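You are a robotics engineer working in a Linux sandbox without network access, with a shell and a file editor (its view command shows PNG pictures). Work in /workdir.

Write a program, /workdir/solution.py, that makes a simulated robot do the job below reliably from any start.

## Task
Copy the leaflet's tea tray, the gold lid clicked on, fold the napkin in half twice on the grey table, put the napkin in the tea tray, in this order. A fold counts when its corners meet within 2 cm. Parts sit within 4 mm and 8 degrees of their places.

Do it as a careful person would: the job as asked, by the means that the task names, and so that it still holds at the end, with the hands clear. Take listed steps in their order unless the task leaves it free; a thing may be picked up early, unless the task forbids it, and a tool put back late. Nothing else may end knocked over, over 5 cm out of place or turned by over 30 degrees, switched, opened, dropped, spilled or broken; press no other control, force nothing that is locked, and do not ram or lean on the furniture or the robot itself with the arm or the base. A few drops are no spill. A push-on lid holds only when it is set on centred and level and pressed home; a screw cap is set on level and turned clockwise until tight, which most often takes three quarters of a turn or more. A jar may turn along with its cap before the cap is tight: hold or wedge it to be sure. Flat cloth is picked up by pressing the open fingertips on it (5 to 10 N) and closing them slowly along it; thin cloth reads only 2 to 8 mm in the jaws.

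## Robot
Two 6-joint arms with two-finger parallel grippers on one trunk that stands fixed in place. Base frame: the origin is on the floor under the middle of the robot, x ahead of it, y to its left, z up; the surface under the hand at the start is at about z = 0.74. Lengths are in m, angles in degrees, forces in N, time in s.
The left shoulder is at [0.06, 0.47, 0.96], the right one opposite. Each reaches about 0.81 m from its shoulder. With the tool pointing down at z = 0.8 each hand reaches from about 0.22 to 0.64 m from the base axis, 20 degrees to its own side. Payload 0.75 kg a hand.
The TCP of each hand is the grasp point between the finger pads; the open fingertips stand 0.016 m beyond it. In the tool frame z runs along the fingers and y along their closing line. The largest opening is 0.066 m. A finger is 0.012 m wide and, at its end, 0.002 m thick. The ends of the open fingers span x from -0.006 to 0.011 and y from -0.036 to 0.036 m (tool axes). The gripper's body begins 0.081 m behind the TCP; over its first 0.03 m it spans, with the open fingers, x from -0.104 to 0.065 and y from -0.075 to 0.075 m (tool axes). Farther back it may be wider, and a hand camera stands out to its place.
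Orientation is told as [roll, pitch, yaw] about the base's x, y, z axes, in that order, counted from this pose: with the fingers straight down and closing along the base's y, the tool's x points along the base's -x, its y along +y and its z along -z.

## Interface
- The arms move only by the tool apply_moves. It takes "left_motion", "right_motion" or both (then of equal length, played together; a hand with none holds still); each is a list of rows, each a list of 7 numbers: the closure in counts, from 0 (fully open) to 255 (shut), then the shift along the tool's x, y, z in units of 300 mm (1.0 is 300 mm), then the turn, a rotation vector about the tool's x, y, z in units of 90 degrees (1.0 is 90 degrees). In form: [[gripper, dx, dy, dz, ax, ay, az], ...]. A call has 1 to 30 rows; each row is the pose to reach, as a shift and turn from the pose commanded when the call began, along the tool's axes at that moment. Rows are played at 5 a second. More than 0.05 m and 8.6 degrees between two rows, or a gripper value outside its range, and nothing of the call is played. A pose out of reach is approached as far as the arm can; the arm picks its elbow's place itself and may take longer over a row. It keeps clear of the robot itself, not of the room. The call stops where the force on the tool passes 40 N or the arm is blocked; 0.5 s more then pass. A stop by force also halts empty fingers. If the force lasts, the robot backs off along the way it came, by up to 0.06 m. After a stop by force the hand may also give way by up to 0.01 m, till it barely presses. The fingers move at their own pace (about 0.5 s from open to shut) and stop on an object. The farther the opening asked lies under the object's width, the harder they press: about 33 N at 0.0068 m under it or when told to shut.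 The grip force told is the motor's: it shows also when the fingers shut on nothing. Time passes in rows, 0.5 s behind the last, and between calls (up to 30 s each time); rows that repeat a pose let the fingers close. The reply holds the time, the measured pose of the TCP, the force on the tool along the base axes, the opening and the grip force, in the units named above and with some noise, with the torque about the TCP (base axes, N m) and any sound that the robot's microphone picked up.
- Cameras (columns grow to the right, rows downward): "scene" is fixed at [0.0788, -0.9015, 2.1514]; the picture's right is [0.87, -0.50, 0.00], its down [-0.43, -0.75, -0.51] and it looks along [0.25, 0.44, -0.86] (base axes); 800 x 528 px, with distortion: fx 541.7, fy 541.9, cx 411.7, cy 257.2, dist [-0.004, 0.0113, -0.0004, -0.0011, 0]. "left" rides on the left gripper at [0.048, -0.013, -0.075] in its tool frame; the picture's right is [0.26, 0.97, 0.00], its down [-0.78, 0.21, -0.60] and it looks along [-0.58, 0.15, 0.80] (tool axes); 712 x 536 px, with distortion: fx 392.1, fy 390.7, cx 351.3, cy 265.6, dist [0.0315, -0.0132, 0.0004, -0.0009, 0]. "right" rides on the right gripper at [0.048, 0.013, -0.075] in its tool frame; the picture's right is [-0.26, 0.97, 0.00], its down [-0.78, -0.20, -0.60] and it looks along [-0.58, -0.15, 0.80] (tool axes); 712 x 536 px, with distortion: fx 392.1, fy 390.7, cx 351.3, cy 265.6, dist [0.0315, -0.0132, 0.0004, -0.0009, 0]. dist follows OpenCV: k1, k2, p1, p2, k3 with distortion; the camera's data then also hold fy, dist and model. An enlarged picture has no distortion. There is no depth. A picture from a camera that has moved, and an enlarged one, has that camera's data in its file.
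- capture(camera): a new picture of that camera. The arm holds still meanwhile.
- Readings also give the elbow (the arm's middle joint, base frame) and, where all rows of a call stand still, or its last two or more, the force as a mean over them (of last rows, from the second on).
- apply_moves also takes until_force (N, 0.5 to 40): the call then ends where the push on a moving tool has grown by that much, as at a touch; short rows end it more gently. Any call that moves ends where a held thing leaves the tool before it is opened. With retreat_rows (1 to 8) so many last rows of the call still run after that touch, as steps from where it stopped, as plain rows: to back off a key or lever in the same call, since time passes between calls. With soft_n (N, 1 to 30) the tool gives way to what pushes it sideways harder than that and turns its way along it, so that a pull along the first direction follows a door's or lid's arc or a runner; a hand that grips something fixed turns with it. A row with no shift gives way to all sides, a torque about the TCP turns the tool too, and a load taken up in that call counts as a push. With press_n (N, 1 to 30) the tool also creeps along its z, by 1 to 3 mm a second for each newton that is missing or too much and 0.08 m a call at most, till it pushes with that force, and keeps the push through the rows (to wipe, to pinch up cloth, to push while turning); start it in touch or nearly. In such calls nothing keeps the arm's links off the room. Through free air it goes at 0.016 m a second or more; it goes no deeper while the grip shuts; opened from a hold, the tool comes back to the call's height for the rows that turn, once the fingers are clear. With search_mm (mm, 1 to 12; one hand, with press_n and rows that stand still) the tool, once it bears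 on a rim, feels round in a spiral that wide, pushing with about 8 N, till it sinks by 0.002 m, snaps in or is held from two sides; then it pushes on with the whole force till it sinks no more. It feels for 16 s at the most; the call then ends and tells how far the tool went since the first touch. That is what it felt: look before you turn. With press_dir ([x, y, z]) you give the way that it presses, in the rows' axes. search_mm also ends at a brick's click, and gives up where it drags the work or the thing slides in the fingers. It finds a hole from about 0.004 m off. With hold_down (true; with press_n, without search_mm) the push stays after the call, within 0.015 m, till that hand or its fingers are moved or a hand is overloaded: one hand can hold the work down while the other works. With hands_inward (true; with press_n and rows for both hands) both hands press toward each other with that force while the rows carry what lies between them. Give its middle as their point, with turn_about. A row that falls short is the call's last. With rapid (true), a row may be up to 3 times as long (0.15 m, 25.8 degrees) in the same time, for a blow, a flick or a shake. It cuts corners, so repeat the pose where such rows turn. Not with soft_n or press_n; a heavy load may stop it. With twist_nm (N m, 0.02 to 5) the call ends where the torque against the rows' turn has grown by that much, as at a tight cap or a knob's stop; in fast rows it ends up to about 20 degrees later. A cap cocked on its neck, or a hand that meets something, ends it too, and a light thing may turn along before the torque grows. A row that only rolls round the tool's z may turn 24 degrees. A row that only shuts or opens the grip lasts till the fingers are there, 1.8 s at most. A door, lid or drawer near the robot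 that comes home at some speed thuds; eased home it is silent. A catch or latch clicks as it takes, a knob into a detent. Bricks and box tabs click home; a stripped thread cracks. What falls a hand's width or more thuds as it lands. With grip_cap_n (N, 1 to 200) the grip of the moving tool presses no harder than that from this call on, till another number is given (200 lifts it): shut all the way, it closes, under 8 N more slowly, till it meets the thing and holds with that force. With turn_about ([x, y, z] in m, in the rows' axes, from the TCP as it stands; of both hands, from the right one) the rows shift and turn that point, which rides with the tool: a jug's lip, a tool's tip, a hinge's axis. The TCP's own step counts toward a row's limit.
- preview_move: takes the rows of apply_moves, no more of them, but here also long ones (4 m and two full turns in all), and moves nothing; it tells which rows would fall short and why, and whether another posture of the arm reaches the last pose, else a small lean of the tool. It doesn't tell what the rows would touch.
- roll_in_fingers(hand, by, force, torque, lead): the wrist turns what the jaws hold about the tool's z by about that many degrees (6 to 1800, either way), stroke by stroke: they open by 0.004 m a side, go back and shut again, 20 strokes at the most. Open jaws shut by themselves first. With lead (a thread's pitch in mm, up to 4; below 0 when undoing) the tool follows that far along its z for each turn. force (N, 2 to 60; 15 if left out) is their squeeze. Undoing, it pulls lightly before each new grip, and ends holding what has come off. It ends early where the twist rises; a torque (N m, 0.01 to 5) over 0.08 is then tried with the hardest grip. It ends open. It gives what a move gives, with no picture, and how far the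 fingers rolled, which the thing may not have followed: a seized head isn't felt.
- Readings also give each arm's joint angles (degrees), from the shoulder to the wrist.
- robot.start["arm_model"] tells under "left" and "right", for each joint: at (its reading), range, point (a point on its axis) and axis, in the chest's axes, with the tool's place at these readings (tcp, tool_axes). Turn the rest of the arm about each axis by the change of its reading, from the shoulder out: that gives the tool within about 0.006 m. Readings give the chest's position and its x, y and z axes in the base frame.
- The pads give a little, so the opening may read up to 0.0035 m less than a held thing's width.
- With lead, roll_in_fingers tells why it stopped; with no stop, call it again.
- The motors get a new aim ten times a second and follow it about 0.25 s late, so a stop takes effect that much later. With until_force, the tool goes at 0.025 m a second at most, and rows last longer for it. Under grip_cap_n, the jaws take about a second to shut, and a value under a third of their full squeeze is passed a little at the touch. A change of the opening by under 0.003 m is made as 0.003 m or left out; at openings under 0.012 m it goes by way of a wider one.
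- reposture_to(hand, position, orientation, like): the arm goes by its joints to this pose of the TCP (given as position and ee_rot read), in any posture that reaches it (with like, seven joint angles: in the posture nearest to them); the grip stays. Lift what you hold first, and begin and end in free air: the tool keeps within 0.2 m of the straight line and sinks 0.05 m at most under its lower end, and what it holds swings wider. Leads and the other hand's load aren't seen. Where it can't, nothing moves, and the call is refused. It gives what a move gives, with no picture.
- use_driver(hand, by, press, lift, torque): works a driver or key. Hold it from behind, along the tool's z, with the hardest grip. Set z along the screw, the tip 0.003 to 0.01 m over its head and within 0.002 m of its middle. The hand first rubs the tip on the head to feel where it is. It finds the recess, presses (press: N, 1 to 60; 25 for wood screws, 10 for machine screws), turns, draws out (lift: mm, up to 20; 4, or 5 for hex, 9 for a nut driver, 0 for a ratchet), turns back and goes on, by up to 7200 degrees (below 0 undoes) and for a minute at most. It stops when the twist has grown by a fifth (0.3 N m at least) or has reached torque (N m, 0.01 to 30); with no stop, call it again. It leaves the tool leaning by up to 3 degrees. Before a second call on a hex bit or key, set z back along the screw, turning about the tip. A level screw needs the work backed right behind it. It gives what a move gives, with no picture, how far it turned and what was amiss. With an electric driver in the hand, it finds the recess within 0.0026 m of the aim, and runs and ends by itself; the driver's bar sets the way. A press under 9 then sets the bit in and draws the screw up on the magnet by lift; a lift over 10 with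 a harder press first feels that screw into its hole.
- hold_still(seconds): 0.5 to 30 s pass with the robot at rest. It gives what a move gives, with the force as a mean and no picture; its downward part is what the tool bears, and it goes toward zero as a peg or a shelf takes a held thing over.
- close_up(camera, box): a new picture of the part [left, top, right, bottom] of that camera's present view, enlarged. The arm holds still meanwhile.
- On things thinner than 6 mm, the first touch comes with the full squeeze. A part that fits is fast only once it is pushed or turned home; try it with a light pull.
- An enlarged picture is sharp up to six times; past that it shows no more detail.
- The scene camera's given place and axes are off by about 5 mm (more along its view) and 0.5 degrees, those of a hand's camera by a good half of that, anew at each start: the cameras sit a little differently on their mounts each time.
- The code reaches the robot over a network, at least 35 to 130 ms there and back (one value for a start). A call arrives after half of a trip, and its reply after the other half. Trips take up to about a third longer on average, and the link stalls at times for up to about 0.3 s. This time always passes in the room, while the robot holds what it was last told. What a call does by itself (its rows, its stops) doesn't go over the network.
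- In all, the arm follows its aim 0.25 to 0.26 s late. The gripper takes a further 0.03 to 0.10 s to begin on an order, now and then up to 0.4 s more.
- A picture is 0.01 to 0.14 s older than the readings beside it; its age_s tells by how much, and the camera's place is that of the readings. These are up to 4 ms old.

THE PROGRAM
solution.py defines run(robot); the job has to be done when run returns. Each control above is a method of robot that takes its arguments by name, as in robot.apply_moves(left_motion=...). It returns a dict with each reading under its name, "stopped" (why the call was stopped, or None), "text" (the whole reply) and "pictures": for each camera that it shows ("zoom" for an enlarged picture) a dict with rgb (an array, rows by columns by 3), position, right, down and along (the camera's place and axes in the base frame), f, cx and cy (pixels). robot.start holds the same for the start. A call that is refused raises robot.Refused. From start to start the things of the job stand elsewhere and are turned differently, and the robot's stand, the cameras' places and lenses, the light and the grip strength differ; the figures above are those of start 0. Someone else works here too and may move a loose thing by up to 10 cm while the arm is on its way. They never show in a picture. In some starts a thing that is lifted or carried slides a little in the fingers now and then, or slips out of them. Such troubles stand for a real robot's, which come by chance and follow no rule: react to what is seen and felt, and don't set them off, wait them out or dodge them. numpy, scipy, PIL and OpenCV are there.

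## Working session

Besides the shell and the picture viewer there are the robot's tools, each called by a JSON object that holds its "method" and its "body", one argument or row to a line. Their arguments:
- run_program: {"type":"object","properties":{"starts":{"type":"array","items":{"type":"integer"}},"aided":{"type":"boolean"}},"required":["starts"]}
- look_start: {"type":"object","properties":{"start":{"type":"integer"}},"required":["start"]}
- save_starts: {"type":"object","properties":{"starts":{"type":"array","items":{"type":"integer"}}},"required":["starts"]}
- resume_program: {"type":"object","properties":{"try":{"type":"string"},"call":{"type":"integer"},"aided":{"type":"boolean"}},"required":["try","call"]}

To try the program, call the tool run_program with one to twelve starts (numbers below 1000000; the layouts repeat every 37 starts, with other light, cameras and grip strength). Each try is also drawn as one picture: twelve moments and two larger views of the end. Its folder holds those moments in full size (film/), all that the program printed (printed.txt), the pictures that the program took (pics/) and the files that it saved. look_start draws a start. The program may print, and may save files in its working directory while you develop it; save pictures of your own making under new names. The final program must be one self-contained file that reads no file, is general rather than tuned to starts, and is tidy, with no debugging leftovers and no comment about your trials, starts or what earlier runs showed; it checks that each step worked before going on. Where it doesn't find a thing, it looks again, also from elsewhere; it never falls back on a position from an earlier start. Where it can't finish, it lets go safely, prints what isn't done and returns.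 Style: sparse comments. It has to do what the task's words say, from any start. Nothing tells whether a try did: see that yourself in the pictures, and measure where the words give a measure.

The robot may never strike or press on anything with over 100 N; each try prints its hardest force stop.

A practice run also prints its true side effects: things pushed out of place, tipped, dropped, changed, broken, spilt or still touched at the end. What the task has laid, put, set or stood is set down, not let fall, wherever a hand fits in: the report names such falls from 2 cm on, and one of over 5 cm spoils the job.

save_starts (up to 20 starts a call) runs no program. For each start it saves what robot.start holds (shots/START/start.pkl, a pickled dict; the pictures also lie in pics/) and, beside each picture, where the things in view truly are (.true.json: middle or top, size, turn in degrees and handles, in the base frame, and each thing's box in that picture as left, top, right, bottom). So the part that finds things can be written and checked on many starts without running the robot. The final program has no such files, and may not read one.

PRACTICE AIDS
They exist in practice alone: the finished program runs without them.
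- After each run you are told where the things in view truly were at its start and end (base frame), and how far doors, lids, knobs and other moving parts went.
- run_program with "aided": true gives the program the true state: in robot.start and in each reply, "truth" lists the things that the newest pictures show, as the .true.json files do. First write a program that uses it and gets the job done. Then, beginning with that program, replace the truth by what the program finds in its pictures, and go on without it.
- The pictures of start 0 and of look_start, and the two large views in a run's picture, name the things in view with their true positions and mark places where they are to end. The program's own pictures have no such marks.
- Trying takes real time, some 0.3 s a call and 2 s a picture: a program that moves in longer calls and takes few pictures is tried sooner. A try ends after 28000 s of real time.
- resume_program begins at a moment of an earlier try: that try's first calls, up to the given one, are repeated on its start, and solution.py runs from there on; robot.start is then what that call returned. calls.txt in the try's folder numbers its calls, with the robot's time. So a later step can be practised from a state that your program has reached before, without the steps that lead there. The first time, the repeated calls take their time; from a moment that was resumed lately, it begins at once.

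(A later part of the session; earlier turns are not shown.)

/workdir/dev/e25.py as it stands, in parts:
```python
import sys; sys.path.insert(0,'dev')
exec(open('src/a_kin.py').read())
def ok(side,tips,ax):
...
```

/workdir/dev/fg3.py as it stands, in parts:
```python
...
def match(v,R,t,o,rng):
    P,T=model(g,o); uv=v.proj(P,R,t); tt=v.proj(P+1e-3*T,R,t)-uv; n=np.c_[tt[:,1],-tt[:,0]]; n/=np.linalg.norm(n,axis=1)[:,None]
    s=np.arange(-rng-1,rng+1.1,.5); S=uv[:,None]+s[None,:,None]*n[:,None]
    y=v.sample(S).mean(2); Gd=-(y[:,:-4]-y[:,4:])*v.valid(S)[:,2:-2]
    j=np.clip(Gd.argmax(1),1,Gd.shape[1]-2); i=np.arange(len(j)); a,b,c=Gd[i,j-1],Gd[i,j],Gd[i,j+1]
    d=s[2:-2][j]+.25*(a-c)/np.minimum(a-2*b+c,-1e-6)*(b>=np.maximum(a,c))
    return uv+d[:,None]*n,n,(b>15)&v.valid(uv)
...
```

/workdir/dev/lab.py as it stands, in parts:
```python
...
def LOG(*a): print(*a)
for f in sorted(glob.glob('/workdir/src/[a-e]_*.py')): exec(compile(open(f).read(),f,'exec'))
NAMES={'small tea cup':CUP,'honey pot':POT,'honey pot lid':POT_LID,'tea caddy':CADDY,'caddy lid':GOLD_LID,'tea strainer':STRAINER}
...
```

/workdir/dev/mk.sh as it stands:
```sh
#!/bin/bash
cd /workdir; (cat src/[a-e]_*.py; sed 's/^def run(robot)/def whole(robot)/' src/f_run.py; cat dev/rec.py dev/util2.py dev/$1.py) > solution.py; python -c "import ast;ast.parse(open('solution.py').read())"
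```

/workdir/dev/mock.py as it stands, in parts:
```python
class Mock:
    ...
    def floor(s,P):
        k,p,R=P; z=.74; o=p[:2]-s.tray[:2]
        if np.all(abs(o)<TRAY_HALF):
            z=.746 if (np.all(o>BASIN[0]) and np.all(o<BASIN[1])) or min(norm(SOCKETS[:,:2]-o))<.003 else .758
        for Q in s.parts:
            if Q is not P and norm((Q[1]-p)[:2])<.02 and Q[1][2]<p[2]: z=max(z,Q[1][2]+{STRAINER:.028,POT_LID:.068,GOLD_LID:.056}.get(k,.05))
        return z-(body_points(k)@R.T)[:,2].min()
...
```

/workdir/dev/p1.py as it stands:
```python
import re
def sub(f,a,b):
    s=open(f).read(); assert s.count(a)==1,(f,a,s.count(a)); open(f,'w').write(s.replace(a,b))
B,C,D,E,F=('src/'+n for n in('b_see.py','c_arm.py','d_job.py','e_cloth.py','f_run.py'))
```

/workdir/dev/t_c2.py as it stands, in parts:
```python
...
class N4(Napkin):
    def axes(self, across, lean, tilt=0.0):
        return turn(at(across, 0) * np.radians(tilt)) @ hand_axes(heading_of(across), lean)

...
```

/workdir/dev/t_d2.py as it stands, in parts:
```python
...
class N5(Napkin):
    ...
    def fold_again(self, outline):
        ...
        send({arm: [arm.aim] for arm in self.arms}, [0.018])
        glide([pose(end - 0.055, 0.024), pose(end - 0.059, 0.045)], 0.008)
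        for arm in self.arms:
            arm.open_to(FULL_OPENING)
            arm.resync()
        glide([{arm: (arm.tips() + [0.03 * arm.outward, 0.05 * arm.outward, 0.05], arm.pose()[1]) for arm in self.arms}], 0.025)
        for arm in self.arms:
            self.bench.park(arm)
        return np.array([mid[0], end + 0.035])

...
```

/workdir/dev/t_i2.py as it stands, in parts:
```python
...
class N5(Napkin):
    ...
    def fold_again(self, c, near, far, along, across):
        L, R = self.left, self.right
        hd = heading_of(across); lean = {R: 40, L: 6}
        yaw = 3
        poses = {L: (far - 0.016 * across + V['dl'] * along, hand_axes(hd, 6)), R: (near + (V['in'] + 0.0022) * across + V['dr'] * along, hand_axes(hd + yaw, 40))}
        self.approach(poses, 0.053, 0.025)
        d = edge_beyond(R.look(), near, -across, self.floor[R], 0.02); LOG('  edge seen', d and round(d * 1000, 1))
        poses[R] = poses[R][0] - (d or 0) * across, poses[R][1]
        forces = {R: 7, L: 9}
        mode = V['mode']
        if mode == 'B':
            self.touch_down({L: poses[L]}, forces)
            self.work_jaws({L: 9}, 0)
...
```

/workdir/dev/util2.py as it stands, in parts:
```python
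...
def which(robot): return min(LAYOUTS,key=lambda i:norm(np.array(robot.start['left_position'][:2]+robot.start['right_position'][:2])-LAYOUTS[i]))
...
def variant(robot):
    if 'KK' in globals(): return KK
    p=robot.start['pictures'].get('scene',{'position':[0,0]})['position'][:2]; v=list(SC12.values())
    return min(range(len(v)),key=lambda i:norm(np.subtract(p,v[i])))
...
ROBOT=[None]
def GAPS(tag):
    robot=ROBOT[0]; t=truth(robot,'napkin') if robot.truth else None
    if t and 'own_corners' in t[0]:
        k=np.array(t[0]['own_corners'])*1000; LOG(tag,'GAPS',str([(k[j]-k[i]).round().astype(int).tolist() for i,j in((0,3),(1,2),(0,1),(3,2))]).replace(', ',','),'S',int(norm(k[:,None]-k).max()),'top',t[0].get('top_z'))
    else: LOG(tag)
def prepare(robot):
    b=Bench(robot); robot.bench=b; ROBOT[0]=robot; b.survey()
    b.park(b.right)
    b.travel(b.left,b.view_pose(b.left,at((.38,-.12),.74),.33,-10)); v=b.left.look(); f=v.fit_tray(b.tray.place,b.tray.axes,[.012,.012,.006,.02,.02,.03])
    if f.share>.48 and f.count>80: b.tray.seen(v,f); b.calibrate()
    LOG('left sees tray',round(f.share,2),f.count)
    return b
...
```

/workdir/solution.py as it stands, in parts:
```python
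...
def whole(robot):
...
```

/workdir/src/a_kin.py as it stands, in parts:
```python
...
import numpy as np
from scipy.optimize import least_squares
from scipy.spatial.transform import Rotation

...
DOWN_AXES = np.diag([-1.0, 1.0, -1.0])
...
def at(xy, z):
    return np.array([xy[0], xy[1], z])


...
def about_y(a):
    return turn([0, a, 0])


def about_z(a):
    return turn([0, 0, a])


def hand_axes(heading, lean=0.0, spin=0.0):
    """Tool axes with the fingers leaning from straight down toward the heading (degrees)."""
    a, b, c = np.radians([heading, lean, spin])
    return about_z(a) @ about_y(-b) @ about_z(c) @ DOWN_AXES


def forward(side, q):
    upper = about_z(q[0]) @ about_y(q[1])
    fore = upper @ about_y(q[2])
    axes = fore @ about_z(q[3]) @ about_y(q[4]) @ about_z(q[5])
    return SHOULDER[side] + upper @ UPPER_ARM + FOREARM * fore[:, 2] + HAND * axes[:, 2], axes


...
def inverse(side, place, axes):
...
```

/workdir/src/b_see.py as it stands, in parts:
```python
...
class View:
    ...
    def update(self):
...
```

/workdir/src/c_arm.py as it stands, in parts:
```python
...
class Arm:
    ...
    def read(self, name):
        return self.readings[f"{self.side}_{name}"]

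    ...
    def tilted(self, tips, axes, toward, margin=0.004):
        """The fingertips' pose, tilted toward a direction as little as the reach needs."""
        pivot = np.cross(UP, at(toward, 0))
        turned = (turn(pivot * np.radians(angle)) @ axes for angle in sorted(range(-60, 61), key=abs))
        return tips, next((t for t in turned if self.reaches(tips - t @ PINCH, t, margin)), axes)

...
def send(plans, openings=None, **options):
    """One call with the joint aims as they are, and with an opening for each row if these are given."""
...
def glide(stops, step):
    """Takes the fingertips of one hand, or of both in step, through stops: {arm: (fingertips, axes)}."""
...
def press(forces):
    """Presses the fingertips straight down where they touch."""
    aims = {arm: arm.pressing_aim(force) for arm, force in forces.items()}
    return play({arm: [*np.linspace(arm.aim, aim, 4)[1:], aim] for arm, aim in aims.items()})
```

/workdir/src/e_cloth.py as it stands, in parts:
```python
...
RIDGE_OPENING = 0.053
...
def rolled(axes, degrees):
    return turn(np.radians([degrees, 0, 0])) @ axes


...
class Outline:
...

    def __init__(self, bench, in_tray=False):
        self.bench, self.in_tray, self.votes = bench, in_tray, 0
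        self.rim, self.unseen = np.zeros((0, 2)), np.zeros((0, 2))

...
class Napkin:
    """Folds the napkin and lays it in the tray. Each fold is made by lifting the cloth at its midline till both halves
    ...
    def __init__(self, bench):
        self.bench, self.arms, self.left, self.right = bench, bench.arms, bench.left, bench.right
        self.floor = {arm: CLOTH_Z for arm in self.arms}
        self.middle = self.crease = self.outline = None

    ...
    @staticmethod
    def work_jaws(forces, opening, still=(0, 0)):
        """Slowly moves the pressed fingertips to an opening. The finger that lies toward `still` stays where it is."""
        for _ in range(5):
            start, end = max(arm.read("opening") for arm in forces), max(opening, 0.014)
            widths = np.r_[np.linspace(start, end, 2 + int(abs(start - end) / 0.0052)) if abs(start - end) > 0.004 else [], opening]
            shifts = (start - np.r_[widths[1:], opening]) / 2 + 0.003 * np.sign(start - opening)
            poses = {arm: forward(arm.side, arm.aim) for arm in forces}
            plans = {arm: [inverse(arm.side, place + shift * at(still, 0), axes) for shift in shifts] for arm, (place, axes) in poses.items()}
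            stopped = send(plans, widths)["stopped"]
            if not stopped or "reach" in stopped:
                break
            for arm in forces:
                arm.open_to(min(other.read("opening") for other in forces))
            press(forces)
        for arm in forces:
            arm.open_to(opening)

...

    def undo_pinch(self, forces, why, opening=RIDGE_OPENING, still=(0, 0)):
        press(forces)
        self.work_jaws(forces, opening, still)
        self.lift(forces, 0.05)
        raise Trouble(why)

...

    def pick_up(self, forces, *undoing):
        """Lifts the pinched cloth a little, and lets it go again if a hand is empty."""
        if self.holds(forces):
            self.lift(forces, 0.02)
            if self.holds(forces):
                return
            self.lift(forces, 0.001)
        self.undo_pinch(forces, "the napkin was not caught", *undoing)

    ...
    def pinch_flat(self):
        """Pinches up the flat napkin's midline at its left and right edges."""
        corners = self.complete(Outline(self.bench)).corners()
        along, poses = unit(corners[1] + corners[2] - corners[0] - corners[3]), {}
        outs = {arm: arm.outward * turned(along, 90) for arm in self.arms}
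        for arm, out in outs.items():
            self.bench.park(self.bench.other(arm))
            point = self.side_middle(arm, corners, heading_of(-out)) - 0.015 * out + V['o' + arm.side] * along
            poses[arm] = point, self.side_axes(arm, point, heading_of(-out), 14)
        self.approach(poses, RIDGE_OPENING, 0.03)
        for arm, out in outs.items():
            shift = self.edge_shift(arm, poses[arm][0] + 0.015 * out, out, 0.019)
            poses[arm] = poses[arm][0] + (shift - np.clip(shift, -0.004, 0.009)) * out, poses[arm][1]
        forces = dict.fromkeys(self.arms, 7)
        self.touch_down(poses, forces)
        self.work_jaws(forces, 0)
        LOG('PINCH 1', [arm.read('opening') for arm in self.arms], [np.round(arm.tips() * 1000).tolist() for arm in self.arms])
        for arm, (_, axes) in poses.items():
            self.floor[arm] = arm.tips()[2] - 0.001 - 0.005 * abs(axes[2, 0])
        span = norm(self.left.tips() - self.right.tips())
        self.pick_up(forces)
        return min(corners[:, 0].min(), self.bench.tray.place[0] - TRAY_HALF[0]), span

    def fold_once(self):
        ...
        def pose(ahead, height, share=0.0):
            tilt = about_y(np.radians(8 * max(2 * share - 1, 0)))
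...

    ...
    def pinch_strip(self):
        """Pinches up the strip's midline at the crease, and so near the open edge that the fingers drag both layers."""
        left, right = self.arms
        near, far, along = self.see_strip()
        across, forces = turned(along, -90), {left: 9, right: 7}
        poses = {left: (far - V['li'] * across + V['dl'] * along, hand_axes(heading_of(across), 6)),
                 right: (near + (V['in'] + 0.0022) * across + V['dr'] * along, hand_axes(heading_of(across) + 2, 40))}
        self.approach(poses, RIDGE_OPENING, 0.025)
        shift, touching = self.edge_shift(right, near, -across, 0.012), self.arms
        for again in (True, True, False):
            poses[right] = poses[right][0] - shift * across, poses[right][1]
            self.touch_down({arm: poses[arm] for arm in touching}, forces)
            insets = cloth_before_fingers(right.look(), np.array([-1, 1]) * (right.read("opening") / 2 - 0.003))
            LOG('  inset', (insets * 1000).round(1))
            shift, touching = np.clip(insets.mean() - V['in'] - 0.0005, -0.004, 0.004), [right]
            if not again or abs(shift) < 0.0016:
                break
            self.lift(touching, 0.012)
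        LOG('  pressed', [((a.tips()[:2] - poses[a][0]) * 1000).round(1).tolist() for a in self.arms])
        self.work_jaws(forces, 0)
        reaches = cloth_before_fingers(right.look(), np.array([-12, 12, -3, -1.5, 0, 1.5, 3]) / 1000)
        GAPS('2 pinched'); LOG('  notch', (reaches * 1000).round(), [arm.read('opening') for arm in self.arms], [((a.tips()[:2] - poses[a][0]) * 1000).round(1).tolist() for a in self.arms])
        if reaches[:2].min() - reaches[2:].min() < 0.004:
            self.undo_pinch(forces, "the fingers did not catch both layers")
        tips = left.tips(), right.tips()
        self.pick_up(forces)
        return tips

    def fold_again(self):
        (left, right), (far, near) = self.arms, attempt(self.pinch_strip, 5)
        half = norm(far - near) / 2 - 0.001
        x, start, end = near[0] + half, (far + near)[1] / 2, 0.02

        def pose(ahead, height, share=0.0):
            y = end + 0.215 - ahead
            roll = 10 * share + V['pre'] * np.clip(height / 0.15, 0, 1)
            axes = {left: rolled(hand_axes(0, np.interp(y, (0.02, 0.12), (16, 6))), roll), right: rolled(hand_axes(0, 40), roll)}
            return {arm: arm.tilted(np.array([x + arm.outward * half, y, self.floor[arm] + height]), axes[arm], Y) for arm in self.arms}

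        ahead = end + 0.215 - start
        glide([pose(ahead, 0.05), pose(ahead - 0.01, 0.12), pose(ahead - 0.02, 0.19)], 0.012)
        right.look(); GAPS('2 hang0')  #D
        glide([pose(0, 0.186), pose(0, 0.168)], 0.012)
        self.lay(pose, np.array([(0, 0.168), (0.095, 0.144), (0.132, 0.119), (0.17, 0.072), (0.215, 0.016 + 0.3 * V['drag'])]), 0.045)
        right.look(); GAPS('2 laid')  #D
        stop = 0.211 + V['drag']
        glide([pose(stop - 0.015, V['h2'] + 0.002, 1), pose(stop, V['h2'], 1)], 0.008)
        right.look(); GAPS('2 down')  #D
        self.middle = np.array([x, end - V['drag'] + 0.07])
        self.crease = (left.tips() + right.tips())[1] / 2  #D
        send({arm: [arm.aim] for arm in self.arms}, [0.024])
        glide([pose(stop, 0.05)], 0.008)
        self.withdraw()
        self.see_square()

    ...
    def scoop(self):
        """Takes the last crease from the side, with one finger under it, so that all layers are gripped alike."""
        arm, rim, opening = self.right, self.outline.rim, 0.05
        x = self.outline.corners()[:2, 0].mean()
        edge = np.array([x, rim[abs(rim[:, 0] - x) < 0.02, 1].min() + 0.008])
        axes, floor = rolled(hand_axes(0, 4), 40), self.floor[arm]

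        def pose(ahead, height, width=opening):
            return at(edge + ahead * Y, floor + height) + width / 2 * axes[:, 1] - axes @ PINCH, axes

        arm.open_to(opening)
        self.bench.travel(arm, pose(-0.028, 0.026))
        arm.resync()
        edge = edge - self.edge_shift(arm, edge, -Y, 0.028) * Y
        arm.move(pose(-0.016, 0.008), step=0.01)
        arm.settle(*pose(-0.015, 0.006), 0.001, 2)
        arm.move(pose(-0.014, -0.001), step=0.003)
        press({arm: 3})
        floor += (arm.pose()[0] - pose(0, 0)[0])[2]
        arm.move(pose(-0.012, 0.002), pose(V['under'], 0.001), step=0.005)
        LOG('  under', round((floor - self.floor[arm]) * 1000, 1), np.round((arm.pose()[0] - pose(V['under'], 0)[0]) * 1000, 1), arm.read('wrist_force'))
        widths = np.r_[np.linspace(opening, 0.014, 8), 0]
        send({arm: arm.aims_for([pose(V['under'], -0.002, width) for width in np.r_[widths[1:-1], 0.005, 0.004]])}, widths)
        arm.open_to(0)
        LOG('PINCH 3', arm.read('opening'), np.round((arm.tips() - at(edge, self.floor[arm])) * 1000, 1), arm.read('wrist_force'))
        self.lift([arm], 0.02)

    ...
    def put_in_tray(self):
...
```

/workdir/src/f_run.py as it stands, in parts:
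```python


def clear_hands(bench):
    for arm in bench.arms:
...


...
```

```bash
cd /workdir; mkdir -p dev/old/src_0320; cp src/* dev/old/src_0320/; grep -n "spin\|least_squares\|still\|\*undoing" src/*.py | cut -c1-170; grep -n "hand_axes([^()]*,[^()]*,[^()]*)" src/*.py | cut -c1-200
cat > dev/p60.py <<'EOF'
exec(open('dev/p1.py').read())
A='src/a_kin.py'
sub(A,"from scipy.optimize import least_squares\n","")
sub(A,'def hand_axes(heading, lean=0.0, spin=0.0):','def hand_axes(heading, lean=0.0):')
sub(A,'''    a, b, c = np.radians([heading, lean, spin])
    return about_z(a) @ about_y(-b) @ about_z(c) @ DOWN_AXES''','''    return about_z(np.radians(heading)) @ about_y(-np.radians(lean)) @ DOWN_AXES''')
sub(E,'''    def work_jaws(forces, opening, still=(0, 0)):
        """Slowly moves the pressed fingertips to an opening. The finger that lies toward `still` stays where it is."""''','''    def work_jaws(forces, opening):
        """Slowly moves the pressed fingertips to an opening."""''')
sub(E,'''            shifts = (start - np.r_[widths[1:], opening]) / 2 + 0.003 * np.sign(start - opening)
            poses = {arm: forward(arm.side, arm.aim) for arm in forces}
            plans = {arm: [inverse(arm.side, place + shift * at(still, 0), axes) for shift in shifts] for arm, (place, axes) in poses.items()}
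            stopped = send(plans, widths)["stopped"]
''','''            stopped = send({arm: [arm.aim] * len(widths) for arm in forces}, widths)["stopped"]
''')
sub(E,'''    def undo_pinch(self, forces, why, opening=RIDGE_OPENING, still=(0, 0)):
        press(forces)
        self.work_jaws(forces, opening, still)''','''    def undo_pinch(self, forces, why):
        press(forces)
        self.work_jaws(forces, RIDGE_OPENING)''')
sub(E,'def pick_up(self, forces, *undoing):','def pick_up(self, forces):')
sub(E,'"the napkin was not caught", *undoing)','"the napkin was not caught")')
sub(E,"self.middle = self.crease = self.outline = None","self.middle = self.outline = None")
sub(E,"            roll = 10 * share + V['pre'] * np.clip(height / 0.15, 0, 1)\n            axes = {left: rolled(hand_axes(0, np.interp(y, (0.02, 0.12), (16, 6))), roll), right: rolled(hand_axes(0, 40), roll)}\n            return {arm: arm.tilted(np.array([x + arm.outward * half, y, self.floor[arm] + height]), axes[arm], Y) for arm in self.arms}",
"            leans = {left: np.interp(y, (0.02, 0.12), (16, 6)), right: 40}\n            return {arm: arm.tilted(np.array([x + arm.outward * half, y, self.floor[arm] + height]), rolled(hand_axes(0, lean), 10 * share), Y)\n                    for arm, lean in leans.items()}")
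sub(E,"0.016 + 0.3 * V['drag']","0.028")
sub(E,"        stop = 0.211 + V['drag']\n        glide([pose(stop - 0.015, V['h2'] + 0.002, 1), pose(stop, V['h2'], 1)], 0.008)","        glide([pose(0.236, 0.011, 1), pose(0.251, 0.009, 1)], 0.008)")
sub(E,"end - V['drag'] + 0.07","end + 0.03")
sub(E,"glide([pose(stop, 0.05)], 0.008)","glide([pose(0.251, 0.05)], 0.008)")
sub(E,"(far - V['li'] * across + V['dl'] * along,","(far - 0.016 * across + V['dl'] * along,")
sub(E,"(near + (V['in'] + 0.0022) * across + V['dr'] * along,","(near + 0.0102 * across + 0.001 * along,")
sub(E,"insets.mean() - V['in'] - 0.0005","insets.mean() - 0.0085")
sub(E,"- 0.015 * out + V['o' + arm.side] * along","- 0.015 * out - (0.0035 + 0.0015 * arm.outward) * along")
s=open(E).read().replace("V['under']","0.008"); open(E,'w').write(s)
EOF
python dev/p60.py; grep -n "V\[" src/*.py | cut -c1-160
cat > dev/fin.py <<'EOF'
import re,ast,sys
V=dict(dl=0.009)
src=''.join(open('/workdir/src/'+f).read() for f in('a_kin.py','b_see.py','c_arm.py','d_job.py','e_cloth.py','f_run.py'))
out=[]
for l in src.split('\n'):
    if l.rstrip().endswith('#D') or re.match(r'\s*(LOG|GAPS)\(',l): continue
    assert 'LOG(' not in l and 'GAPS(' not in l,l
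    out.append(re.sub(r"V\['(\w+)'\]",lambda m:repr(V[m.group(1)]),l))
s='"""Lays the tea tray, folds the napkin twice and puts it in the tray."""\n'+'\n'.join(out)
s=re.sub(r'\n{4,}','\n\n\n',s)
t=ast.parse(s)
names=[n.id for n in ast.walk(t) if isinstance(n,ast.Name)]+[n.attr for n in ast.walk(t) if isinstance(n,ast.Attribute)]
for n in ast.walk(t):
    if isinstance(n,(ast.FunctionDef,ast.ClassDef)) and n.name not in names and n.name not in('run','__init__'): print('UNUSED',n.name)
for n in t.body:
    if isinstance(n,ast.Assign):
        for x in ast.walk(n.targets[0]):
            if isinstance(x,ast.Name) and names.count(x.id)<2: print('UNUSED',x.id)
for f in ast.walk(t):
    if isinstance(f,ast.FunctionDef):
        st={x.id for x in ast.walk(f) if isinstance(x,ast.Name) and isinstance(x.ctx,ast.Store)}|{a.arg for a in f.args.args}
        ld={x.id for x in ast.walk(f) if isinstance(x,ast.Name) and isinstance(x.ctx,ast.Load)}
        if st-ld-{'_','self'}: print('UNUSED in',f.name,st-ld-{'_','self'})
open(sys.argv[1],'w').write(s); print(len(s.split('\n')),'lines, longest',max(map(len,s.split('\n'))))
EOF
python dev/fin.py dev/final.py; cat dev/lab.py | head -20
```

```text
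src/a_kin.py:3:from scipy.optimize import least_squares
src/a_kin.py:80:def hand_axes(heading, lean=0.0, spin=0.0):
src/a_kin.py:82:    a, b, c = np.radians([heading, lean, spin])
src/d_job.py:236:        """Finds the tray anew unless it still stands where it did."""
src/d_job.py:406:        """Looks from over the basin whether the tray still stands where it did."""
src/e_cloth.py:128:        """Looks wherever the outline is still unseen."""
src/e_cloth.py:186:    def work_jaws(forces, opening, still=(0, 0)):
src/e_cloth.py:187:        """Slowly moves the pressed fingertips to an opening. The finger that lies toward `still` stays where it is."""
src/e_cloth.py:193:            plans = {arm: [inverse(arm.side, place + shift * at(still, 0), axes) for shift in shifts] for arm, (place, axes) in poses.items()}
src/e_cloth.py:217:    def undo_pinch(self, forces, why, opening=RIDGE_OPENING, still=(0, 0)):
src/e_cloth.py:219:        self.work_jaws(forces, opening, still)
src/e_cloth.py:227:    def pick_up(self, forces, *undoing):
src/e_cloth.py:234:        self.undo_pinch(forces, "the napkin was not caught", *undoing)
src/a_kin.py:80:def hand_axes(heading, lean=0.0, spin=0.0):
src/e_cloth.py:334:        poses = {left: (far - 0.016 * across + V['dl'] * along, hand_axes(heading_of(across), 6)),
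1800 lines, longest 167
import pickle,json,glob,time,sys
import numpy as np, cv2
np.set_printoptions(precision=2,suppress=True,linewidth=200)
def LOG(*a): print(*a)
for f in sorted(glob.glob('/workdir/src/[a-e]_*.py')): exec(compile(open(f).read(),f,'exec'))
NAMES={'small tea cup':CUP,'honey pot':POT,'honey pot lid':POT_LID,'tea caddy':CADDY,'caddy lid':GOLD_LID,'tea strainer':STRAINER}
def load(run):
    L=pickle.load(open(run+'/log.pkl','rb'))
    for e in L:
        for p in (e[2].get('pictures') or {}).values():
            if isinstance(p['rgb'],bytes): p['rgb']=cv2.imdecode(np.frombuffer(p['rgb'],np.uint8),1)
    return L
def true_things(s):
    T={}
    for c in ('scene','right','left'):
        for t in json.load(open(f'/workdir/shots/{s%37}/pics/000_{c}.true.json'))['things']:
            T[(t['name'],tuple(t.get('centre',[0])) if 'cup' in t['name'] else 0)]=t
    return list(T.values())
def draw(v,pts,im=None,col=(0,0,255)):
    if im is None: im=np.ascontiguousarray(v.rgb[:,:,::-1].astype(np.uint8))
```

```bash
cd /workdir; cat > dev/t_all.py <<'EOF'
def main(robot):
    k=which(robot)
    V.update(dl=(.008,.011)[k%2]); LOG('DL',V['dl']*1000)
    ROBOT[0]=robot; whole(robot)
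EOF
cat > dev/t_c.py <<'EOF'
def main(robot):
    k=variant(robot)
    V.update(dl=.007); LOG('DL',V['dl']*1000)
    b=prepare(robot); N=Napkin(b)
    N.fold_once(); N.fold_again(); N.put_in_tray()
EOF
(K=4 Q=1 python dev/m5.py 49 t_c | tail -12); dev/mk.sh t_all
```

```text
[49 117] FOLD 1
[66 146] 2 pinched
[69 157] 2 hang0
[72 170] 2 laid
[74 174] 2 down
[81 195] FOLD 2
[91 210] PINCH 3 0.002 [-0.8  8.6  7.1] [0, 0, 0]
[95 216] HELD 0.002
[95 216] 3 before
[97 222] 3 laid
[103 233] IN TRAY
real 22 sim 236 calls 105 
```

{"method": "run_program", "body": {
  "starts": [67,38,48,39,46,57,61,65,31,35,36,51],
  "aided": true
}}

```text
start 67: the program ran to its end; ended at 660 s after 404 calls; force stops 0; side effects: none; picture: runs/057_start67/film.png
truly, at the start (base frame, m): small tea cup middle [0.337, 0.455, 0.767], turned -113.0 degrees; small tea cup middle [0.3, 0.337, 0.767], turned 89.0 degrees; honey pot middle [0.407, 0.266, 0.777], turned -6.0 degrees; honey pot lid middle [0.488, 0.337, 0.754], turned 94.0 degrees; tea caddy middle [0.497, 0.255, 0.773], turned 69.0 degrees; tea strainer middle [0.686, 0.31, 0.754], turned 141.0 degrees; caddy lid middle [0.586, 0.445, 0.748], turned -90.0 degrees; napkin middle [0.456, -0.003, 0.74], its own corners [[0.262, 0.156, 0.741], [0.3, -0.186, 0.741], [0.64, -0.155, 0.741], [0.603, 0.186, 0.741]], 100% lying open; grey table top [0.585, -0.04, 0.74], turned -90.0 degrees; tea tray top [0.397, -0.385, 0.746], turned -90.0 degrees; tea tray middle [0.44, -0.385, 0.749], turned -90.0 degrees
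truly, at the end (base frame, m): small tea cup middle [0.553, -0.348, 0.773], turned -172.0 degrees; small tea cup middle [0.552, -0.278, 0.773], turned 21.0 degrees; honey pot middle [0.553, -0.418, 0.783], turned -36.0 degrees; honey pot lid middle [0.554, -0.419, 0.827], turned -1.0 degrees; tea caddy middle [0.553, -0.488, 0.779], turned -72.0 degrees; tea strainer middle [0.553, -0.279, 0.788], turned 85.0 degrees; caddy lid middle [0.553, -0.488, 0.81], turned 105.0 degrees; napkin middle [0.403, -0.393, 0.749], its own corners [[0.327, -0.315, 0.749], [0.324, -0.296, 0.747], [0.327, -0.297, 0.748], [0.347, -0.31, 0.749]], 29% lying open; grey table top [0.585, -0.04, 0.74], turned -90.0 degrees; tea tray top [0.396, -0.384, 0.746], turned -90.0 degrees; tea tray middle [0.44, -0.384, 0.749], turned -90.0 degrees; tea tray leaflet middle [0.817, -0.278, 0.873], turned -90.0 degrees

start 38: the program ran to its end; ended at 717 s after 425 calls; force stops 0; side effects: none; picture: runs/057_start38/film.png
truly, at the start (base frame, m): small tea cup middle [0.45, 0.444, 0.767], turned 89.0 degrees; small tea cup middle [0.293, 0.443, 0.767], turned -104.0 degrees; honey pot middle [0.683, 0.26, 0.777], turned -140.0 degrees; honey pot lid middle [0.335, 0.311, 0.754], turned 45.0 degrees; tea caddy middle [0.466, 0.29, 0.773], turned -171.0 degrees; tea strainer middle [0.649, 0.439, 0.754], turned -165.0 degrees; caddy lid middle [0.454, 0.526, 0.748], turned -155.0 degrees; napkin middle [0.441, 0.017, 0.74], its own corners [[0.267, 0.197, 0.741], [0.265, -0.146, 0.741], [0.606, -0.156, 0.741], [0.609, 0.188, 0.741]], 100% lying open; grey table top [0.535, 0.01, 0.74], turned -90.0 degrees; tea tray top [0.347, -0.335, 0.746], turned -90.0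 degrees; tea tray middle [0.39, -0.335, 0.749], turned -90.0 degrees
truly, at the end (base frame, m): small tea cup middle [0.503, -0.3, 0.773], turned 25.0 degrees; small tea cup middle [0.503, -0.23, 0.773], turned 176.0 degrees; honey pot middle [0.503, -0.37, 0.783], turned 175.0 degrees; honey pot lid middle [0.501, -0.371, 0.827], turned -31.0 degrees; tea caddy middle [0.502, -0.44, 0.779], turned 150.0 degrees; tea strainer middle [0.504, -0.231, 0.788], turned 125.0 degrees; caddy lid middle [0.502, -0.44, 0.81], turned 32.0 degrees; napkin middle [0.352, -0.357, 0.751], its own corners [[0.277, -0.27, 0.749], [0.285, -0.274, 0.747], [0.271, -0.26, 0.747], [0.287, -0.271, 0.749]], 28% lying open; grey table top [0.535, 0.01, 0.74], turned -90.0 degrees; tea tray top [0.347, -0.335, 0.746], turned -90.0 degrees; tea tray middle [0.39, -0.335, 0.749], turned -90.0 degrees; tea tray leaflet middle [0.739, -0.223, 0.873], turned -95.0 degrees
the cup is not where it was

start 48: the program ran to its end; ended at 756 s after 460 calls; force stops 0; side effects: none; picture: runs/057_start48/film.png
truly, at the start (base frame, m): small tea cup middle [0.418, 0.308, 0.767], turned 120.0 degrees; small tea cup middle [0.317, 0.211, 0.767], turned 164.0 degrees; honey pot middle [0.667, 0.27, 0.777], turned -67.0 degrees; honey pot lid middle [0.254, 0.445, 0.754], turned 153.0 degrees; tea caddy middle [0.583, 0.434, 0.773], turned 101.0 degrees; tea strainer middle [0.425, 0.212, 0.754], turned -108.0 degrees; caddy lid middle [0.325, 0.335, 0.748], turned -79.0 degrees; napkin middle [0.394, -0.086, 0.74], its own corners [[0.215, 0.089, 0.741], [0.222, -0.254, 0.741], [0.564, -0.254, 0.741], [0.557, 0.089, 0.741]], 100% lying open; grey table top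 [0.535, -0.09, 0.74], turned -90.0 degrees; tea tray top [0.346, -0.435, 0.746], turned -90.0 degrees; tea tray middle [0.39, -0.435, 0.749], turned -90.0 degrees
truly, at the end (base frame, m): small tea cup middle [0.503, -0.4, 0.773], turned 78.0 degrees; small tea cup middle [0.503, -0.33, 0.773], turned 111.0 degrees; honey pot middle [0.503, -0.47, 0.783], turned 147.0 degrees; honey pot lid middle [0.504, -0.47, 0.827], turned 47.0 degrees; tea caddy middle [0.504, -0.541, 0.779], turned -68.0 degrees; tea strainer middle [0.504, -0.33, 0.788], turned -143.0 degrees; caddy lid middle [0.504, -0.541, 0.81], turned 145.0 degrees; napkin middle [0.346, -0.458, 0.75], its own corners [[0.313, -0.352, 0.747], [0.259, -0.391, 0.747], [0.258, -0.364, 0.747], [0.286, -0.367, 0.748]], 29% lying open; grey table top [0.535, -0.09, 0.74], turned -90.0 degrees; tea tray top [0.346, -0.435, 0.746], turned -90.0 degrees; tea tray middle [0.39, -0.435, 0.749], turned -90.0 degrees; tea tray leaflet middle [0.739, -0.382, 0.873], turned -97.0 degrees

start 39: the program ran to its end; ended at 716 s after 438 calls; force stops 0; side effects: none; picture: runs/057_start39/film.png
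truly, at the start (base frame, m): small tea cup middle [0.376, 0.5, 0.767], turned -77.0 degrees; small tea cup middle [0.468, 0.391, 0.767], turned -79.0 degrees; honey pot middle [0.574, 0.545, 0.777], turned 7.0 degrees; honey pot lid middle [0.324, 0.42, 0.754], turned -87.0 degrees; tea caddy middle [0.557, 0.453, 0.773], turned -166.0 degrees; tea strainer middle [0.587, 0.344, 0.754], turned -97.0 degrees; caddy lid middle [0.474, 0.514, 0.748], turned 51.0 degrees; napkin middle [0.531, 0.079, 0.74], its own corners [[0.354, 0.256, 0.741], [0.357, -0.087, 0.741], [0.699, -0.091, 0.741], [0.696, 0.253, 0.741]], 100% lying open; grey table top [0.635, 0.06, 0.74], turned -90.0 degrees; tea tray top [0.446, -0.285, 0.746], turned -90.0 degrees; tea tray middle [0.49, -0.285, 0.749], turned -90.0 degrees
truly, at the end (base frame, m): small tea cup middle [0.603, -0.25, 0.773], turned -95.0 degrees; small tea cup middle [0.603, -0.18, 0.773], turned -149.0 degrees; honey pot middle [0.603, -0.32, 0.783], turned -41.0 degrees; honey pot lid middle [0.605, -0.321, 0.827], turned -107.0 degrees; tea caddy middle [0.604, -0.391, 0.779], turned 156.0 degrees; tea strainer middle [0.603, -0.18, 0.788], turned -141.0 degrees; caddy lid middle [0.604, -0.391, 0.81], turned 21.0 degrees; napkin middle [0.451, -0.3, 0.75], its own corners [[0.361, -0.21, 0.747], [0.389, -0.215, 0.747], [0.388, -0.209, 0.747], [0.378, -0.211, 0.748]], 28% lying open; grey table top [0.635, 0.06, 0.74], turned -90.0 degrees; tea tray top [0.447, -0.285, 0.746], turned -90.0 degrees; tea tray middle [0.49, -0.285, 0.749], turned -90.0 degrees; tea tray leaflet middle [0.847, -0.243, 0.873], turned -85.0 degrees

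start 46: the program ran to its end; ended at 668 s after 421 calls; force stops 0; side effects: none; picture: runs/057_start46/film.png
truly, at the start (base frame, m): small tea cup middle [0.494, 0.511, 0.767], turned 127.0 degrees; small tea cup middle [0.356, 0.419, 0.767], turned -88.0 degrees; honey pot middle [0.713, 0.247, 0.777], turned -156.0 degrees; honey pot lid middle [0.328, 0.567, 0.754], turned 166.0 degrees; tea caddy middle [0.652, 0.445, 0.773], turned -178.0 degrees; tea strainer middle [0.558, 0.417, 0.754], turned 126.0 degrees; caddy lid middle [0.389, 0.323, 0.748], turned -42.0 degrees; napkin middle [0.45, 0.069, 0.74], its own corners [[0.26, 0.232, 0.741], [0.29, -0.109, 0.741], [0.63, -0.088, 0.741], [0.601, 0.254, 0.741]], 100% lying open; grey table top [0.585, 0.06, 0.74], turned -90.0 degrees; tea tray top [0.396, -0.285, 0.746], turned -90.0 degrees; tea tray middle [0.44, -0.285, 0.749], turned -90.0 degrees
truly, at the end (base frame, m): small tea cup middle [0.553, -0.25, 0.773], turned 60.0 degrees; small tea cup middle [0.553, -0.18, 0.773], turned -159.0 degrees; honey pot middle [0.553, -0.32, 0.783], turned 151.0 degrees; honey pot lid middle [0.554, -0.321, 0.827], turned 48.0 degrees; tea caddy middle [0.555, -0.391, 0.779], turned 133.0 degrees; tea strainer middle [0.554, -0.18, 0.788], turned 65.0 degrees; caddy lid middle [0.555, -0.391, 0.81], turned -84.0 degrees; napkin middle [0.402, -0.283, 0.75], its own corners [[0.312, -0.201, 0.747], [0.335, -0.203, 0.747], [0.341, -0.187, 0.747], [0.332, -0.188, 0.747]], 29% lying open; grey table top [0.585, 0.06, 0.74], turned -90.0 degrees; tea tray top [0.396, -0.285, 0.746], turned -90.0 degrees; tea tray middle [0.44, -0.285, 0.749], turned -90.0 degrees; tea tray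 leaflet middle [0.772, -0.297, 0.873], turned -79.0 degrees

start 57: the program ran to its end; ended at 649 s after 407 calls; force stops 0; side effects: none; picture: runs/057_start57/film.png
truly, at the start (base frame, m): small tea cup middle [0.363, 0.496, 0.767], turned 83.0 degrees; small tea cup middle [0.508, 0.364, 0.767], turned -149.0 degrees; honey pot middle [0.676, 0.314, 0.777], turned -12.0 degrees; honey pot lid middle [0.293, 0.519, 0.754], turned -96.0 degrees; tea caddy middle [0.55, 0.453, 0.773], turned 70.0 degrees; tea strainer middle [0.485, 0.541, 0.754], turned -114.0 degrees; caddy lid middle [0.399, 0.377, 0.748], turned 161.0 degrees; napkin middle [0.43, 0.085, 0.74], its own corners [[0.246, 0.254, 0.741], [0.264, -0.089, 0.741], [0.605, -0.077, 0.741], [0.587, 0.266, 0.741]], 100% lying open; grey table top [0.585, 0.06, 0.74], turned -90.0 degrees; tea tray top [0.396, -0.285, 0.746], turned -90.0 degrees; tea tray middle [0.44, -0.285, 0.749], turned -90.0 degrees
truly, at the end (base frame, m): small tea cup middle [0.553, -0.25, 0.773], turned 16.0 degrees; small tea cup middle [0.553, -0.18, 0.773], turned 132.0 degrees; honey pot middle [0.553, -0.32, 0.783], turned -57.0 degrees; honey pot lid middle [0.553, -0.321, 0.827], turned 153.0 degrees; tea caddy middle [0.553, -0.389, 0.779], turned 18.0 degrees; tea strainer middle [0.553, -0.18, 0.788], turned 169.0 degrees; caddy lid middle [0.553, -0.389, 0.81], turned 112.0 degrees; napkin middle [0.399, -0.301, 0.752], its own corners [[0.329, -0.207, 0.749], [0.337, -0.228, 0.747], [0.336, -0.207, 0.747], [0.326, -0.203, 0.747]], 26% lying open; grey table top [0.585, 0.06, 0.74], turned -90.0 degrees; tea tray top [0.396, -0.285, 0.746], turned -90.0 degrees; tea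 tray middle [0.44, -0.285, 0.749], turned -90.0 degrees; tea tray leaflet middle [0.771, -0.172, 0.873], turned -94.0 degrees

start 61: the program ran to its end; ended at 689 s after 415 calls; force stops 0; side effects: none; picture: runs/057_start61/film.png
truly, at the start (base frame, m): small tea cup middle [0.291, 0.558, 0.767], turned -157.0 degrees; small tea cup middle [0.297, 0.348, 0.767], turned -168.0 degrees; honey pot middle [0.391, 0.385, 0.777], turned -74.0 degrees; honey pot lid middle [0.445, 0.497, 0.754], turned -148.0 degrees; tea caddy middle [0.742, 0.293, 0.773], turned -163.0 degrees; tea strainer middle [0.581, 0.363, 0.754], turned 155.0 degrees; caddy lid middle [0.498, 0.351, 0.748], turned 99.0 degrees; napkin middle [0.455, 0.094, 0.74], its own corners [[0.266, 0.257, 0.741], [0.294, -0.085, 0.741], [0.635, -0.063, 0.741], [0.607, 0.279, 0.741]], 100% lying open; grey table top [0.585, 0.06, 0.74], turned -90.0 degrees; tea tray top [0.396, -0.285, 0.746], turned -90.0 degrees
truly, at the end (base frame, m): small tea cup middle [0.553, -0.251, 0.773], turned 126.0 degrees; small tea cup middle [0.553, -0.181, 0.773], turned 131.0 degrees; honey pot middle [0.552, -0.32, 0.783], turned -119.0 degrees; honey pot lid middle [0.553, -0.321, 0.827], turned 115.0 degrees; tea caddy middle [0.553, -0.389, 0.779], turned 138.0 degrees; tea strainer middle [0.553, -0.18, 0.789], turned 105.0 degrees; caddy lid middle [0.553, -0.389, 0.81], turned 48.0 degrees; napkin middle [0.399, -0.3, 0.751], its own corners [[0.302, -0.216, 0.747], [0.329, -0.228, 0.747], [0.332, -0.211, 0.747], [0.323, -0.209, 0.747]], 27% lying open; grey table top [0.585, 0.06, 0.74], turned -90.0 degrees; tea tray top [0.396, -0.285, 0.746], turned -90.0 degrees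; tea tray middle [0.44, -0.285, 0.749], turned -90.0 degrees; tea tray leaflet middle [0.776, -0.17, 0.873], turned -93.0 degrees

start 65: the program ran to its end; ended at 669 s after 421 calls; force stops 0; side effects: none; picture: runs/057_start65/film.png
truly, at the start (base frame, m): small tea cup middle [0.276, 0.352, 0.767], turned -34.0 degrees; small tea cup middle [0.289, 0.218, 0.767], turned -69.0 degrees; honey pot middle [0.367, 0.358, 0.777], turned -78.0 degrees; honey pot lid middle [0.416, 0.446, 0.754], turned 25.0 degrees; tea caddy middle [0.39, 0.23, 0.773], turned 37.0 degrees; tea strainer middle [0.504, 0.346, 0.754], turned 68.0 degrees; caddy lid middle [0.49, 0.196, 0.748], turned 21.0 degrees; napkin middle [0.47, -0.064, 0.74], its own corners [[0.272, 0.089, 0.741], [0.32, -0.251, 0.741], [0.658, -0.211, 0.741], [0.611, 0.129, 0.741]], 100% lying open; grey table top [0.535, -0.09, 0.74], turned -90.0 degrees; tea tray top [0.346, -0.435, 0.746], turned -90.0 degrees; tea tray middle [0.39, -0.435, 0.749], turned -90.0 degrees; tea tray leaflet middle [0.673, -0.443, 0.873], turned -88.0 degrees
truly, at the end (base frame, m): small tea cup middle [0.503, -0.4, 0.773], turned -94.0 degrees; small tea cup middle [0.503, -0.33, 0.773], turned -120.0 degrees; honey pot middle [0.503, -0.47, 0.783], turned 144.0 degrees; honey pot lid middle [0.503, -0.471, 0.827], turned -87.0 degrees; tea caddy middle [0.504, -0.542, 0.779], turned -101.0 degrees; tea strainer middle [0.502, -0.331, 0.788], turned 15.0 degrees; caddy lid middle [0.504, -0.542, 0.81], turned -110.0 degrees; napkin middle [0.354, -0.453, 0.749], its own corners [[0.277, -0.364, 0.748], [0.276, -0.371, 0.747], [0.283, -0.357, 0.747], [0.295, -0.365, 0.748]],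 28% lying open; grey table top [0.535, -0.09, 0.74], turned -90.0 degrees; tea tray top [0.346, -0.435, 0.746], turned -90.0 degrees; tea tray middle [0.39, -0.435, 0.749], turned -90.0 degrees; tea tray leaflet middle [0.673, -0.443, 0.873], turned -88.0 degrees

start 31: the program ran to its end; ended at 733 s after 428 calls; force stops 0; side effects: none; picture: runs/057_start31/film.png
truly, at the start (base frame, m): small tea cup middle [0.305, 0.321, 0.767], turned 66.0 degrees; small tea cup middle [0.343, 0.454, 0.767], turned -171.0 degrees; honey pot middle [0.583, 0.233, 0.777], turned 102.0 degrees; honey pot lid middle [0.328, 0.166, 0.754], turned -150.0 degrees; tea caddy middle [0.417, 0.396, 0.773], turned -4.0 degrees; tea strainer middle [0.692, 0.286, 0.754], turned -24.0 degrees; caddy lid middle [0.487, 0.278, 0.748], turned 67.0 degrees; napkin middle [0.457, -0.07, 0.74], its own corners [[0.294, 0.12, 0.741], [0.271, -0.222, 0.741], [0.611, -0.253, 0.741], [0.635, 0.09, 0.741]], 100% lying open; grey table top [0.585, -0.09, 0.74], turned -90.0 degrees; tea tray top [0.396, -0.435, 0.746], turned -90.0 degrees; tea tray middle [0.44, -0.435, 0.749], turned -90.0 degrees
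truly, at the end (base frame, m): small tea cup middle [0.553, -0.33, 0.773], turned -29.0 degrees; small tea cup middle [0.553, -0.4, 0.773], turned 123.0 degrees; honey pot middle [0.553, -0.47, 0.783], turned -44.0 degrees; honey pot lid middle [0.554, -0.469, 0.827], turned 135.0 degrees; tea caddy middle [0.554, -0.541, 0.779], turned -166.0 degrees; tea strainer middle [0.554, -0.33, 0.788], turned -66.0 degrees; caddy lid middle [0.554, -0.541, 0.81], turned -74.0 degrees; napkin middle [0.403, -0.453, 0.75], its own corners [[0.328, -0.36, 0.747], [0.327, -0.374, 0.747], [0.331, -0.358, 0.747], [0.349, -0.359, 0.748]], 27% lying open; grey table top [0.585, -0.09, 0.74], turned -90.0 degrees; tea tray top [0.396, -0.435, 0.746], turned -90.0 degrees; tea tray middle [0.44, -0.435, 0.749], turned -90.0 degrees; tea tray leaflet middle [0.761, -0.403, 0.873], turned -89.0 degrees

start 35: the program ran to its end; ended at 529 s after 277 calls; force stops 0; side effects: none; picture: runs/057_start35/film.png
truly, at the start (base frame, m): small tea cup middle [0.346, 0.473, 0.767], turned -7.0 degrees; small tea cup middle [0.326, 0.282, 0.767], turned 174.0 degrees; honey pot middle [0.378, 0.366, 0.777], turned -135.0 degrees; honey pot lid middle [0.68, 0.378, 0.754], turned -64.0 degrees; tea caddy middle [0.404, 0.273, 0.773], turned -105.0 degrees; tea strainer middle [0.509, 0.235, 0.754], turned 79.0 degrees; caddy lid middle [0.671, 0.197, 0.748], turned -116.0 degrees; napkin middle [0.482, -0.021, 0.74], its own corners [[0.284, 0.132, 0.741], [0.332, -0.208, 0.741], [0.67, -0.168, 0.741], [0.623, 0.172, 0.741]], 100% lying open; grey table top [0.585, -0.04, 0.74], turned -90.0 degrees; tea tray top [0.396, -0.385, 0.746], turned -90.0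 degrees
truly, at the end (base frame, m): small tea cup middle [0.557, -0.351, 0.773], turned -68.0 degrees; small tea cup middle [0.556, -0.281, 0.773], turned 107.0 degrees; honey pot middle [0.545, -0.43, 0.788], turned 178.0 degrees; honey pot lid middle [0.68, 0.378, 0.754], turned -64.0 degrees; tea caddy middle [0.404, 0.273, 0.773], turned -105.0 degrees; tea strainer middle [0.556, -0.281, 0.788], turned 33.0 degrees; caddy lid middle [0.671, 0.197, 0.748], turned -116.0 degrees; napkin middle [0.513, -0.324, 0.766], its own corners [[0.537, -0.324, 0.801], [0.418, -0.408, 0.747], [0.596, -0.213, 0.741], [0.41, -0.218, 0.752]], 32% lying open; tea tray top [0.4, -0.387, 0.746], turned -90.0 degrees; tea tray middle [0.443, -0.387, 0.749], turned -90.0 degrees; tea tray leaflet middle [0.805, -0.378, 0.873], turned -93.0 degrees
the honey pot is not on its seat
the honey pot is not where it was
Not done: laying the tea tray, the first fold, the second fold, putting the napkin in the tray, because the honey pot was not found standing on the table.

start 36: the program ran to its end; ended at 177 s after 112 calls; force stops 0; side effects: none; picture: runs/057_start36/film.png
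truly, at the start (base frame, m): small tea cup middle [0.355, 0.43, 0.767], turned 30.0 degrees; small tea cup middle [0.308, 0.275, 0.767], turned 108.0 degrees; honey pot middle [0.596, 0.375, 0.777], turned -9.0 degrees; honey pot lid middle [0.464, 0.242, 0.754], turned -164.0 degrees; tea caddy middle [0.334, 0.182, 0.773], turned -18.0 degrees; tea strainer middle [0.685, 0.167, 0.754], turned -13.0 degrees; caddy lid middle [0.466, 0.341, 0.748], turned -90.0 degrees; napkin middle [0.423, -0.053, 0.74], its own corners [[0.243, 0.12, 0.741], [0.253, -0.223, 0.741], [0.594, -0.22, 0.741], [0.584, 0.124, 0.741]], 100% lying open; grey table top [0.535, -0.09, 0.74], turned -90.0 degrees; tea tray top [0.346, -0.435, 0.746], turned -90.0 degrees
truly, at the end (base frame, m): small tea cup middle [0.503, -0.4, 0.773], turned -28.0 degrees; small tea cup middle [0.503, -0.33, 0.773], turned 46.0 degrees; honey pot middle [0.596, 0.375, 0.777], turned -9.0 degrees; honey pot lid middle [0.464, 0.242, 0.754], turned -164.0 degrees; tea caddy middle [0.334, 0.182, 0.773], turned -18.0 degrees; tea strainer middle [0.722, 0.134, 0.754], turned 2.0 degrees; caddy lid middle [0.466, 0.341, 0.748], turned -90.0 degrees; napkin middle [0.423, -0.053, 0.74], its own corners [[0.243, 0.12, 0.741], [0.253, -0.223, 0.741], [0.594, -0.22, 0.741], [0.584, 0.124, 0.741]], 100% lying open; grey table top [0.535, -0.09, 0.74], turned -90.0 degrees; tea tray top [0.346, -0.435, 0.746], turned -90.0 degrees; tea tray middle [0.39, -0.435, 0.749], turned -90.0 degrees; tea tray leaflet middle [0.734, -0.407, 0.873], turned -81.0 degrees
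the left hand cannot get at the strainer
the left hand cannot get at the strainer
the left hand cannot get at the strainer
the left hand cannot get at the strainer
the left hand cannot get at the strainer
the left hand cannot get at the strainer
the left hand cannot get at the strainer
the left hand cannot get at the strainer
the left hand cannot get at the strainer
the left hand cannot get at the strainer
Not done: laying the tea tray, the first fold, the second fold, putting the napkin in the tray, because the strainer is not in its place.

start 51: the program ran to its end; ended at 701 s after 447 calls; force stops 0; side effects: none; picture: runs/057_start51/film.png
truly, at the start (base frame, m): small tea cup middle [0.464, 0.251, 0.767], turned -67.0 degrees; small tea cup middle [0.377, 0.204, 0.767], turned -101.0 degrees; honey pot middle [0.41, 0.403, 0.777], turned -82.0 degrees; honey pot lid middle [0.294, 0.213, 0.754], turned -2.0 degrees; tea caddy middle [0.447, 0.122, 0.773], turned -145.0 degrees; tea strainer middle [0.73, 0.232, 0.754], turned 162.0 degrees; caddy lid middle [0.572, 0.213, 0.748], turned -134.0 degrees; napkin middle [0.469, -0.11, 0.74], its own corners [[0.273, 0.045, 0.741], [0.316, -0.296, 0.741], [0.656, -0.259, 0.741], [0.612, 0.082, 0.741]], 100% lying open; grey table top [0.585, -0.14, 0.74], turned -90.0 degrees; tea tray top [0.396, -0.485, 0.746], turned -90.0 degrees
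truly, at the end (base frame, m): small tea cup middle [0.553, -0.45, 0.773], turned 158.0 degrees; small tea cup middle [0.553, -0.38, 0.773], turned -162.0 degrees; honey pot middle [0.553, -0.521, 0.783], turned 129.0 degrees; honey pot lid middle [0.553, -0.52, 0.827], turned -77.0 degrees; tea caddy middle [0.553, -0.591, 0.779], turned 82.0 degrees; tea strainer middle [0.554, -0.38, 0.788], turned 139.0 degrees; caddy lid middle [0.553, -0.591, 0.81], turned 96.0 degrees; napkin middle [0.398, -0.504, 0.751], its own corners [[0.352, -0.396, 0.747], [0.32, -0.432, 0.747], [0.341, -0.405, 0.747], [0.327, -0.409, 0.748]], 27% lying open; grey table top [0.585, -0.14, 0.74], turned -90.0 degrees; tea tray top [0.396, -0.485, 0.746], turned -90.0 degrees; tea tray middle [0.44, -0.485, 0.749], turned -90.0 degrees; tea tray leaflet middle [0.807, -0.443, 0.873], turned -89.0 degrees
```

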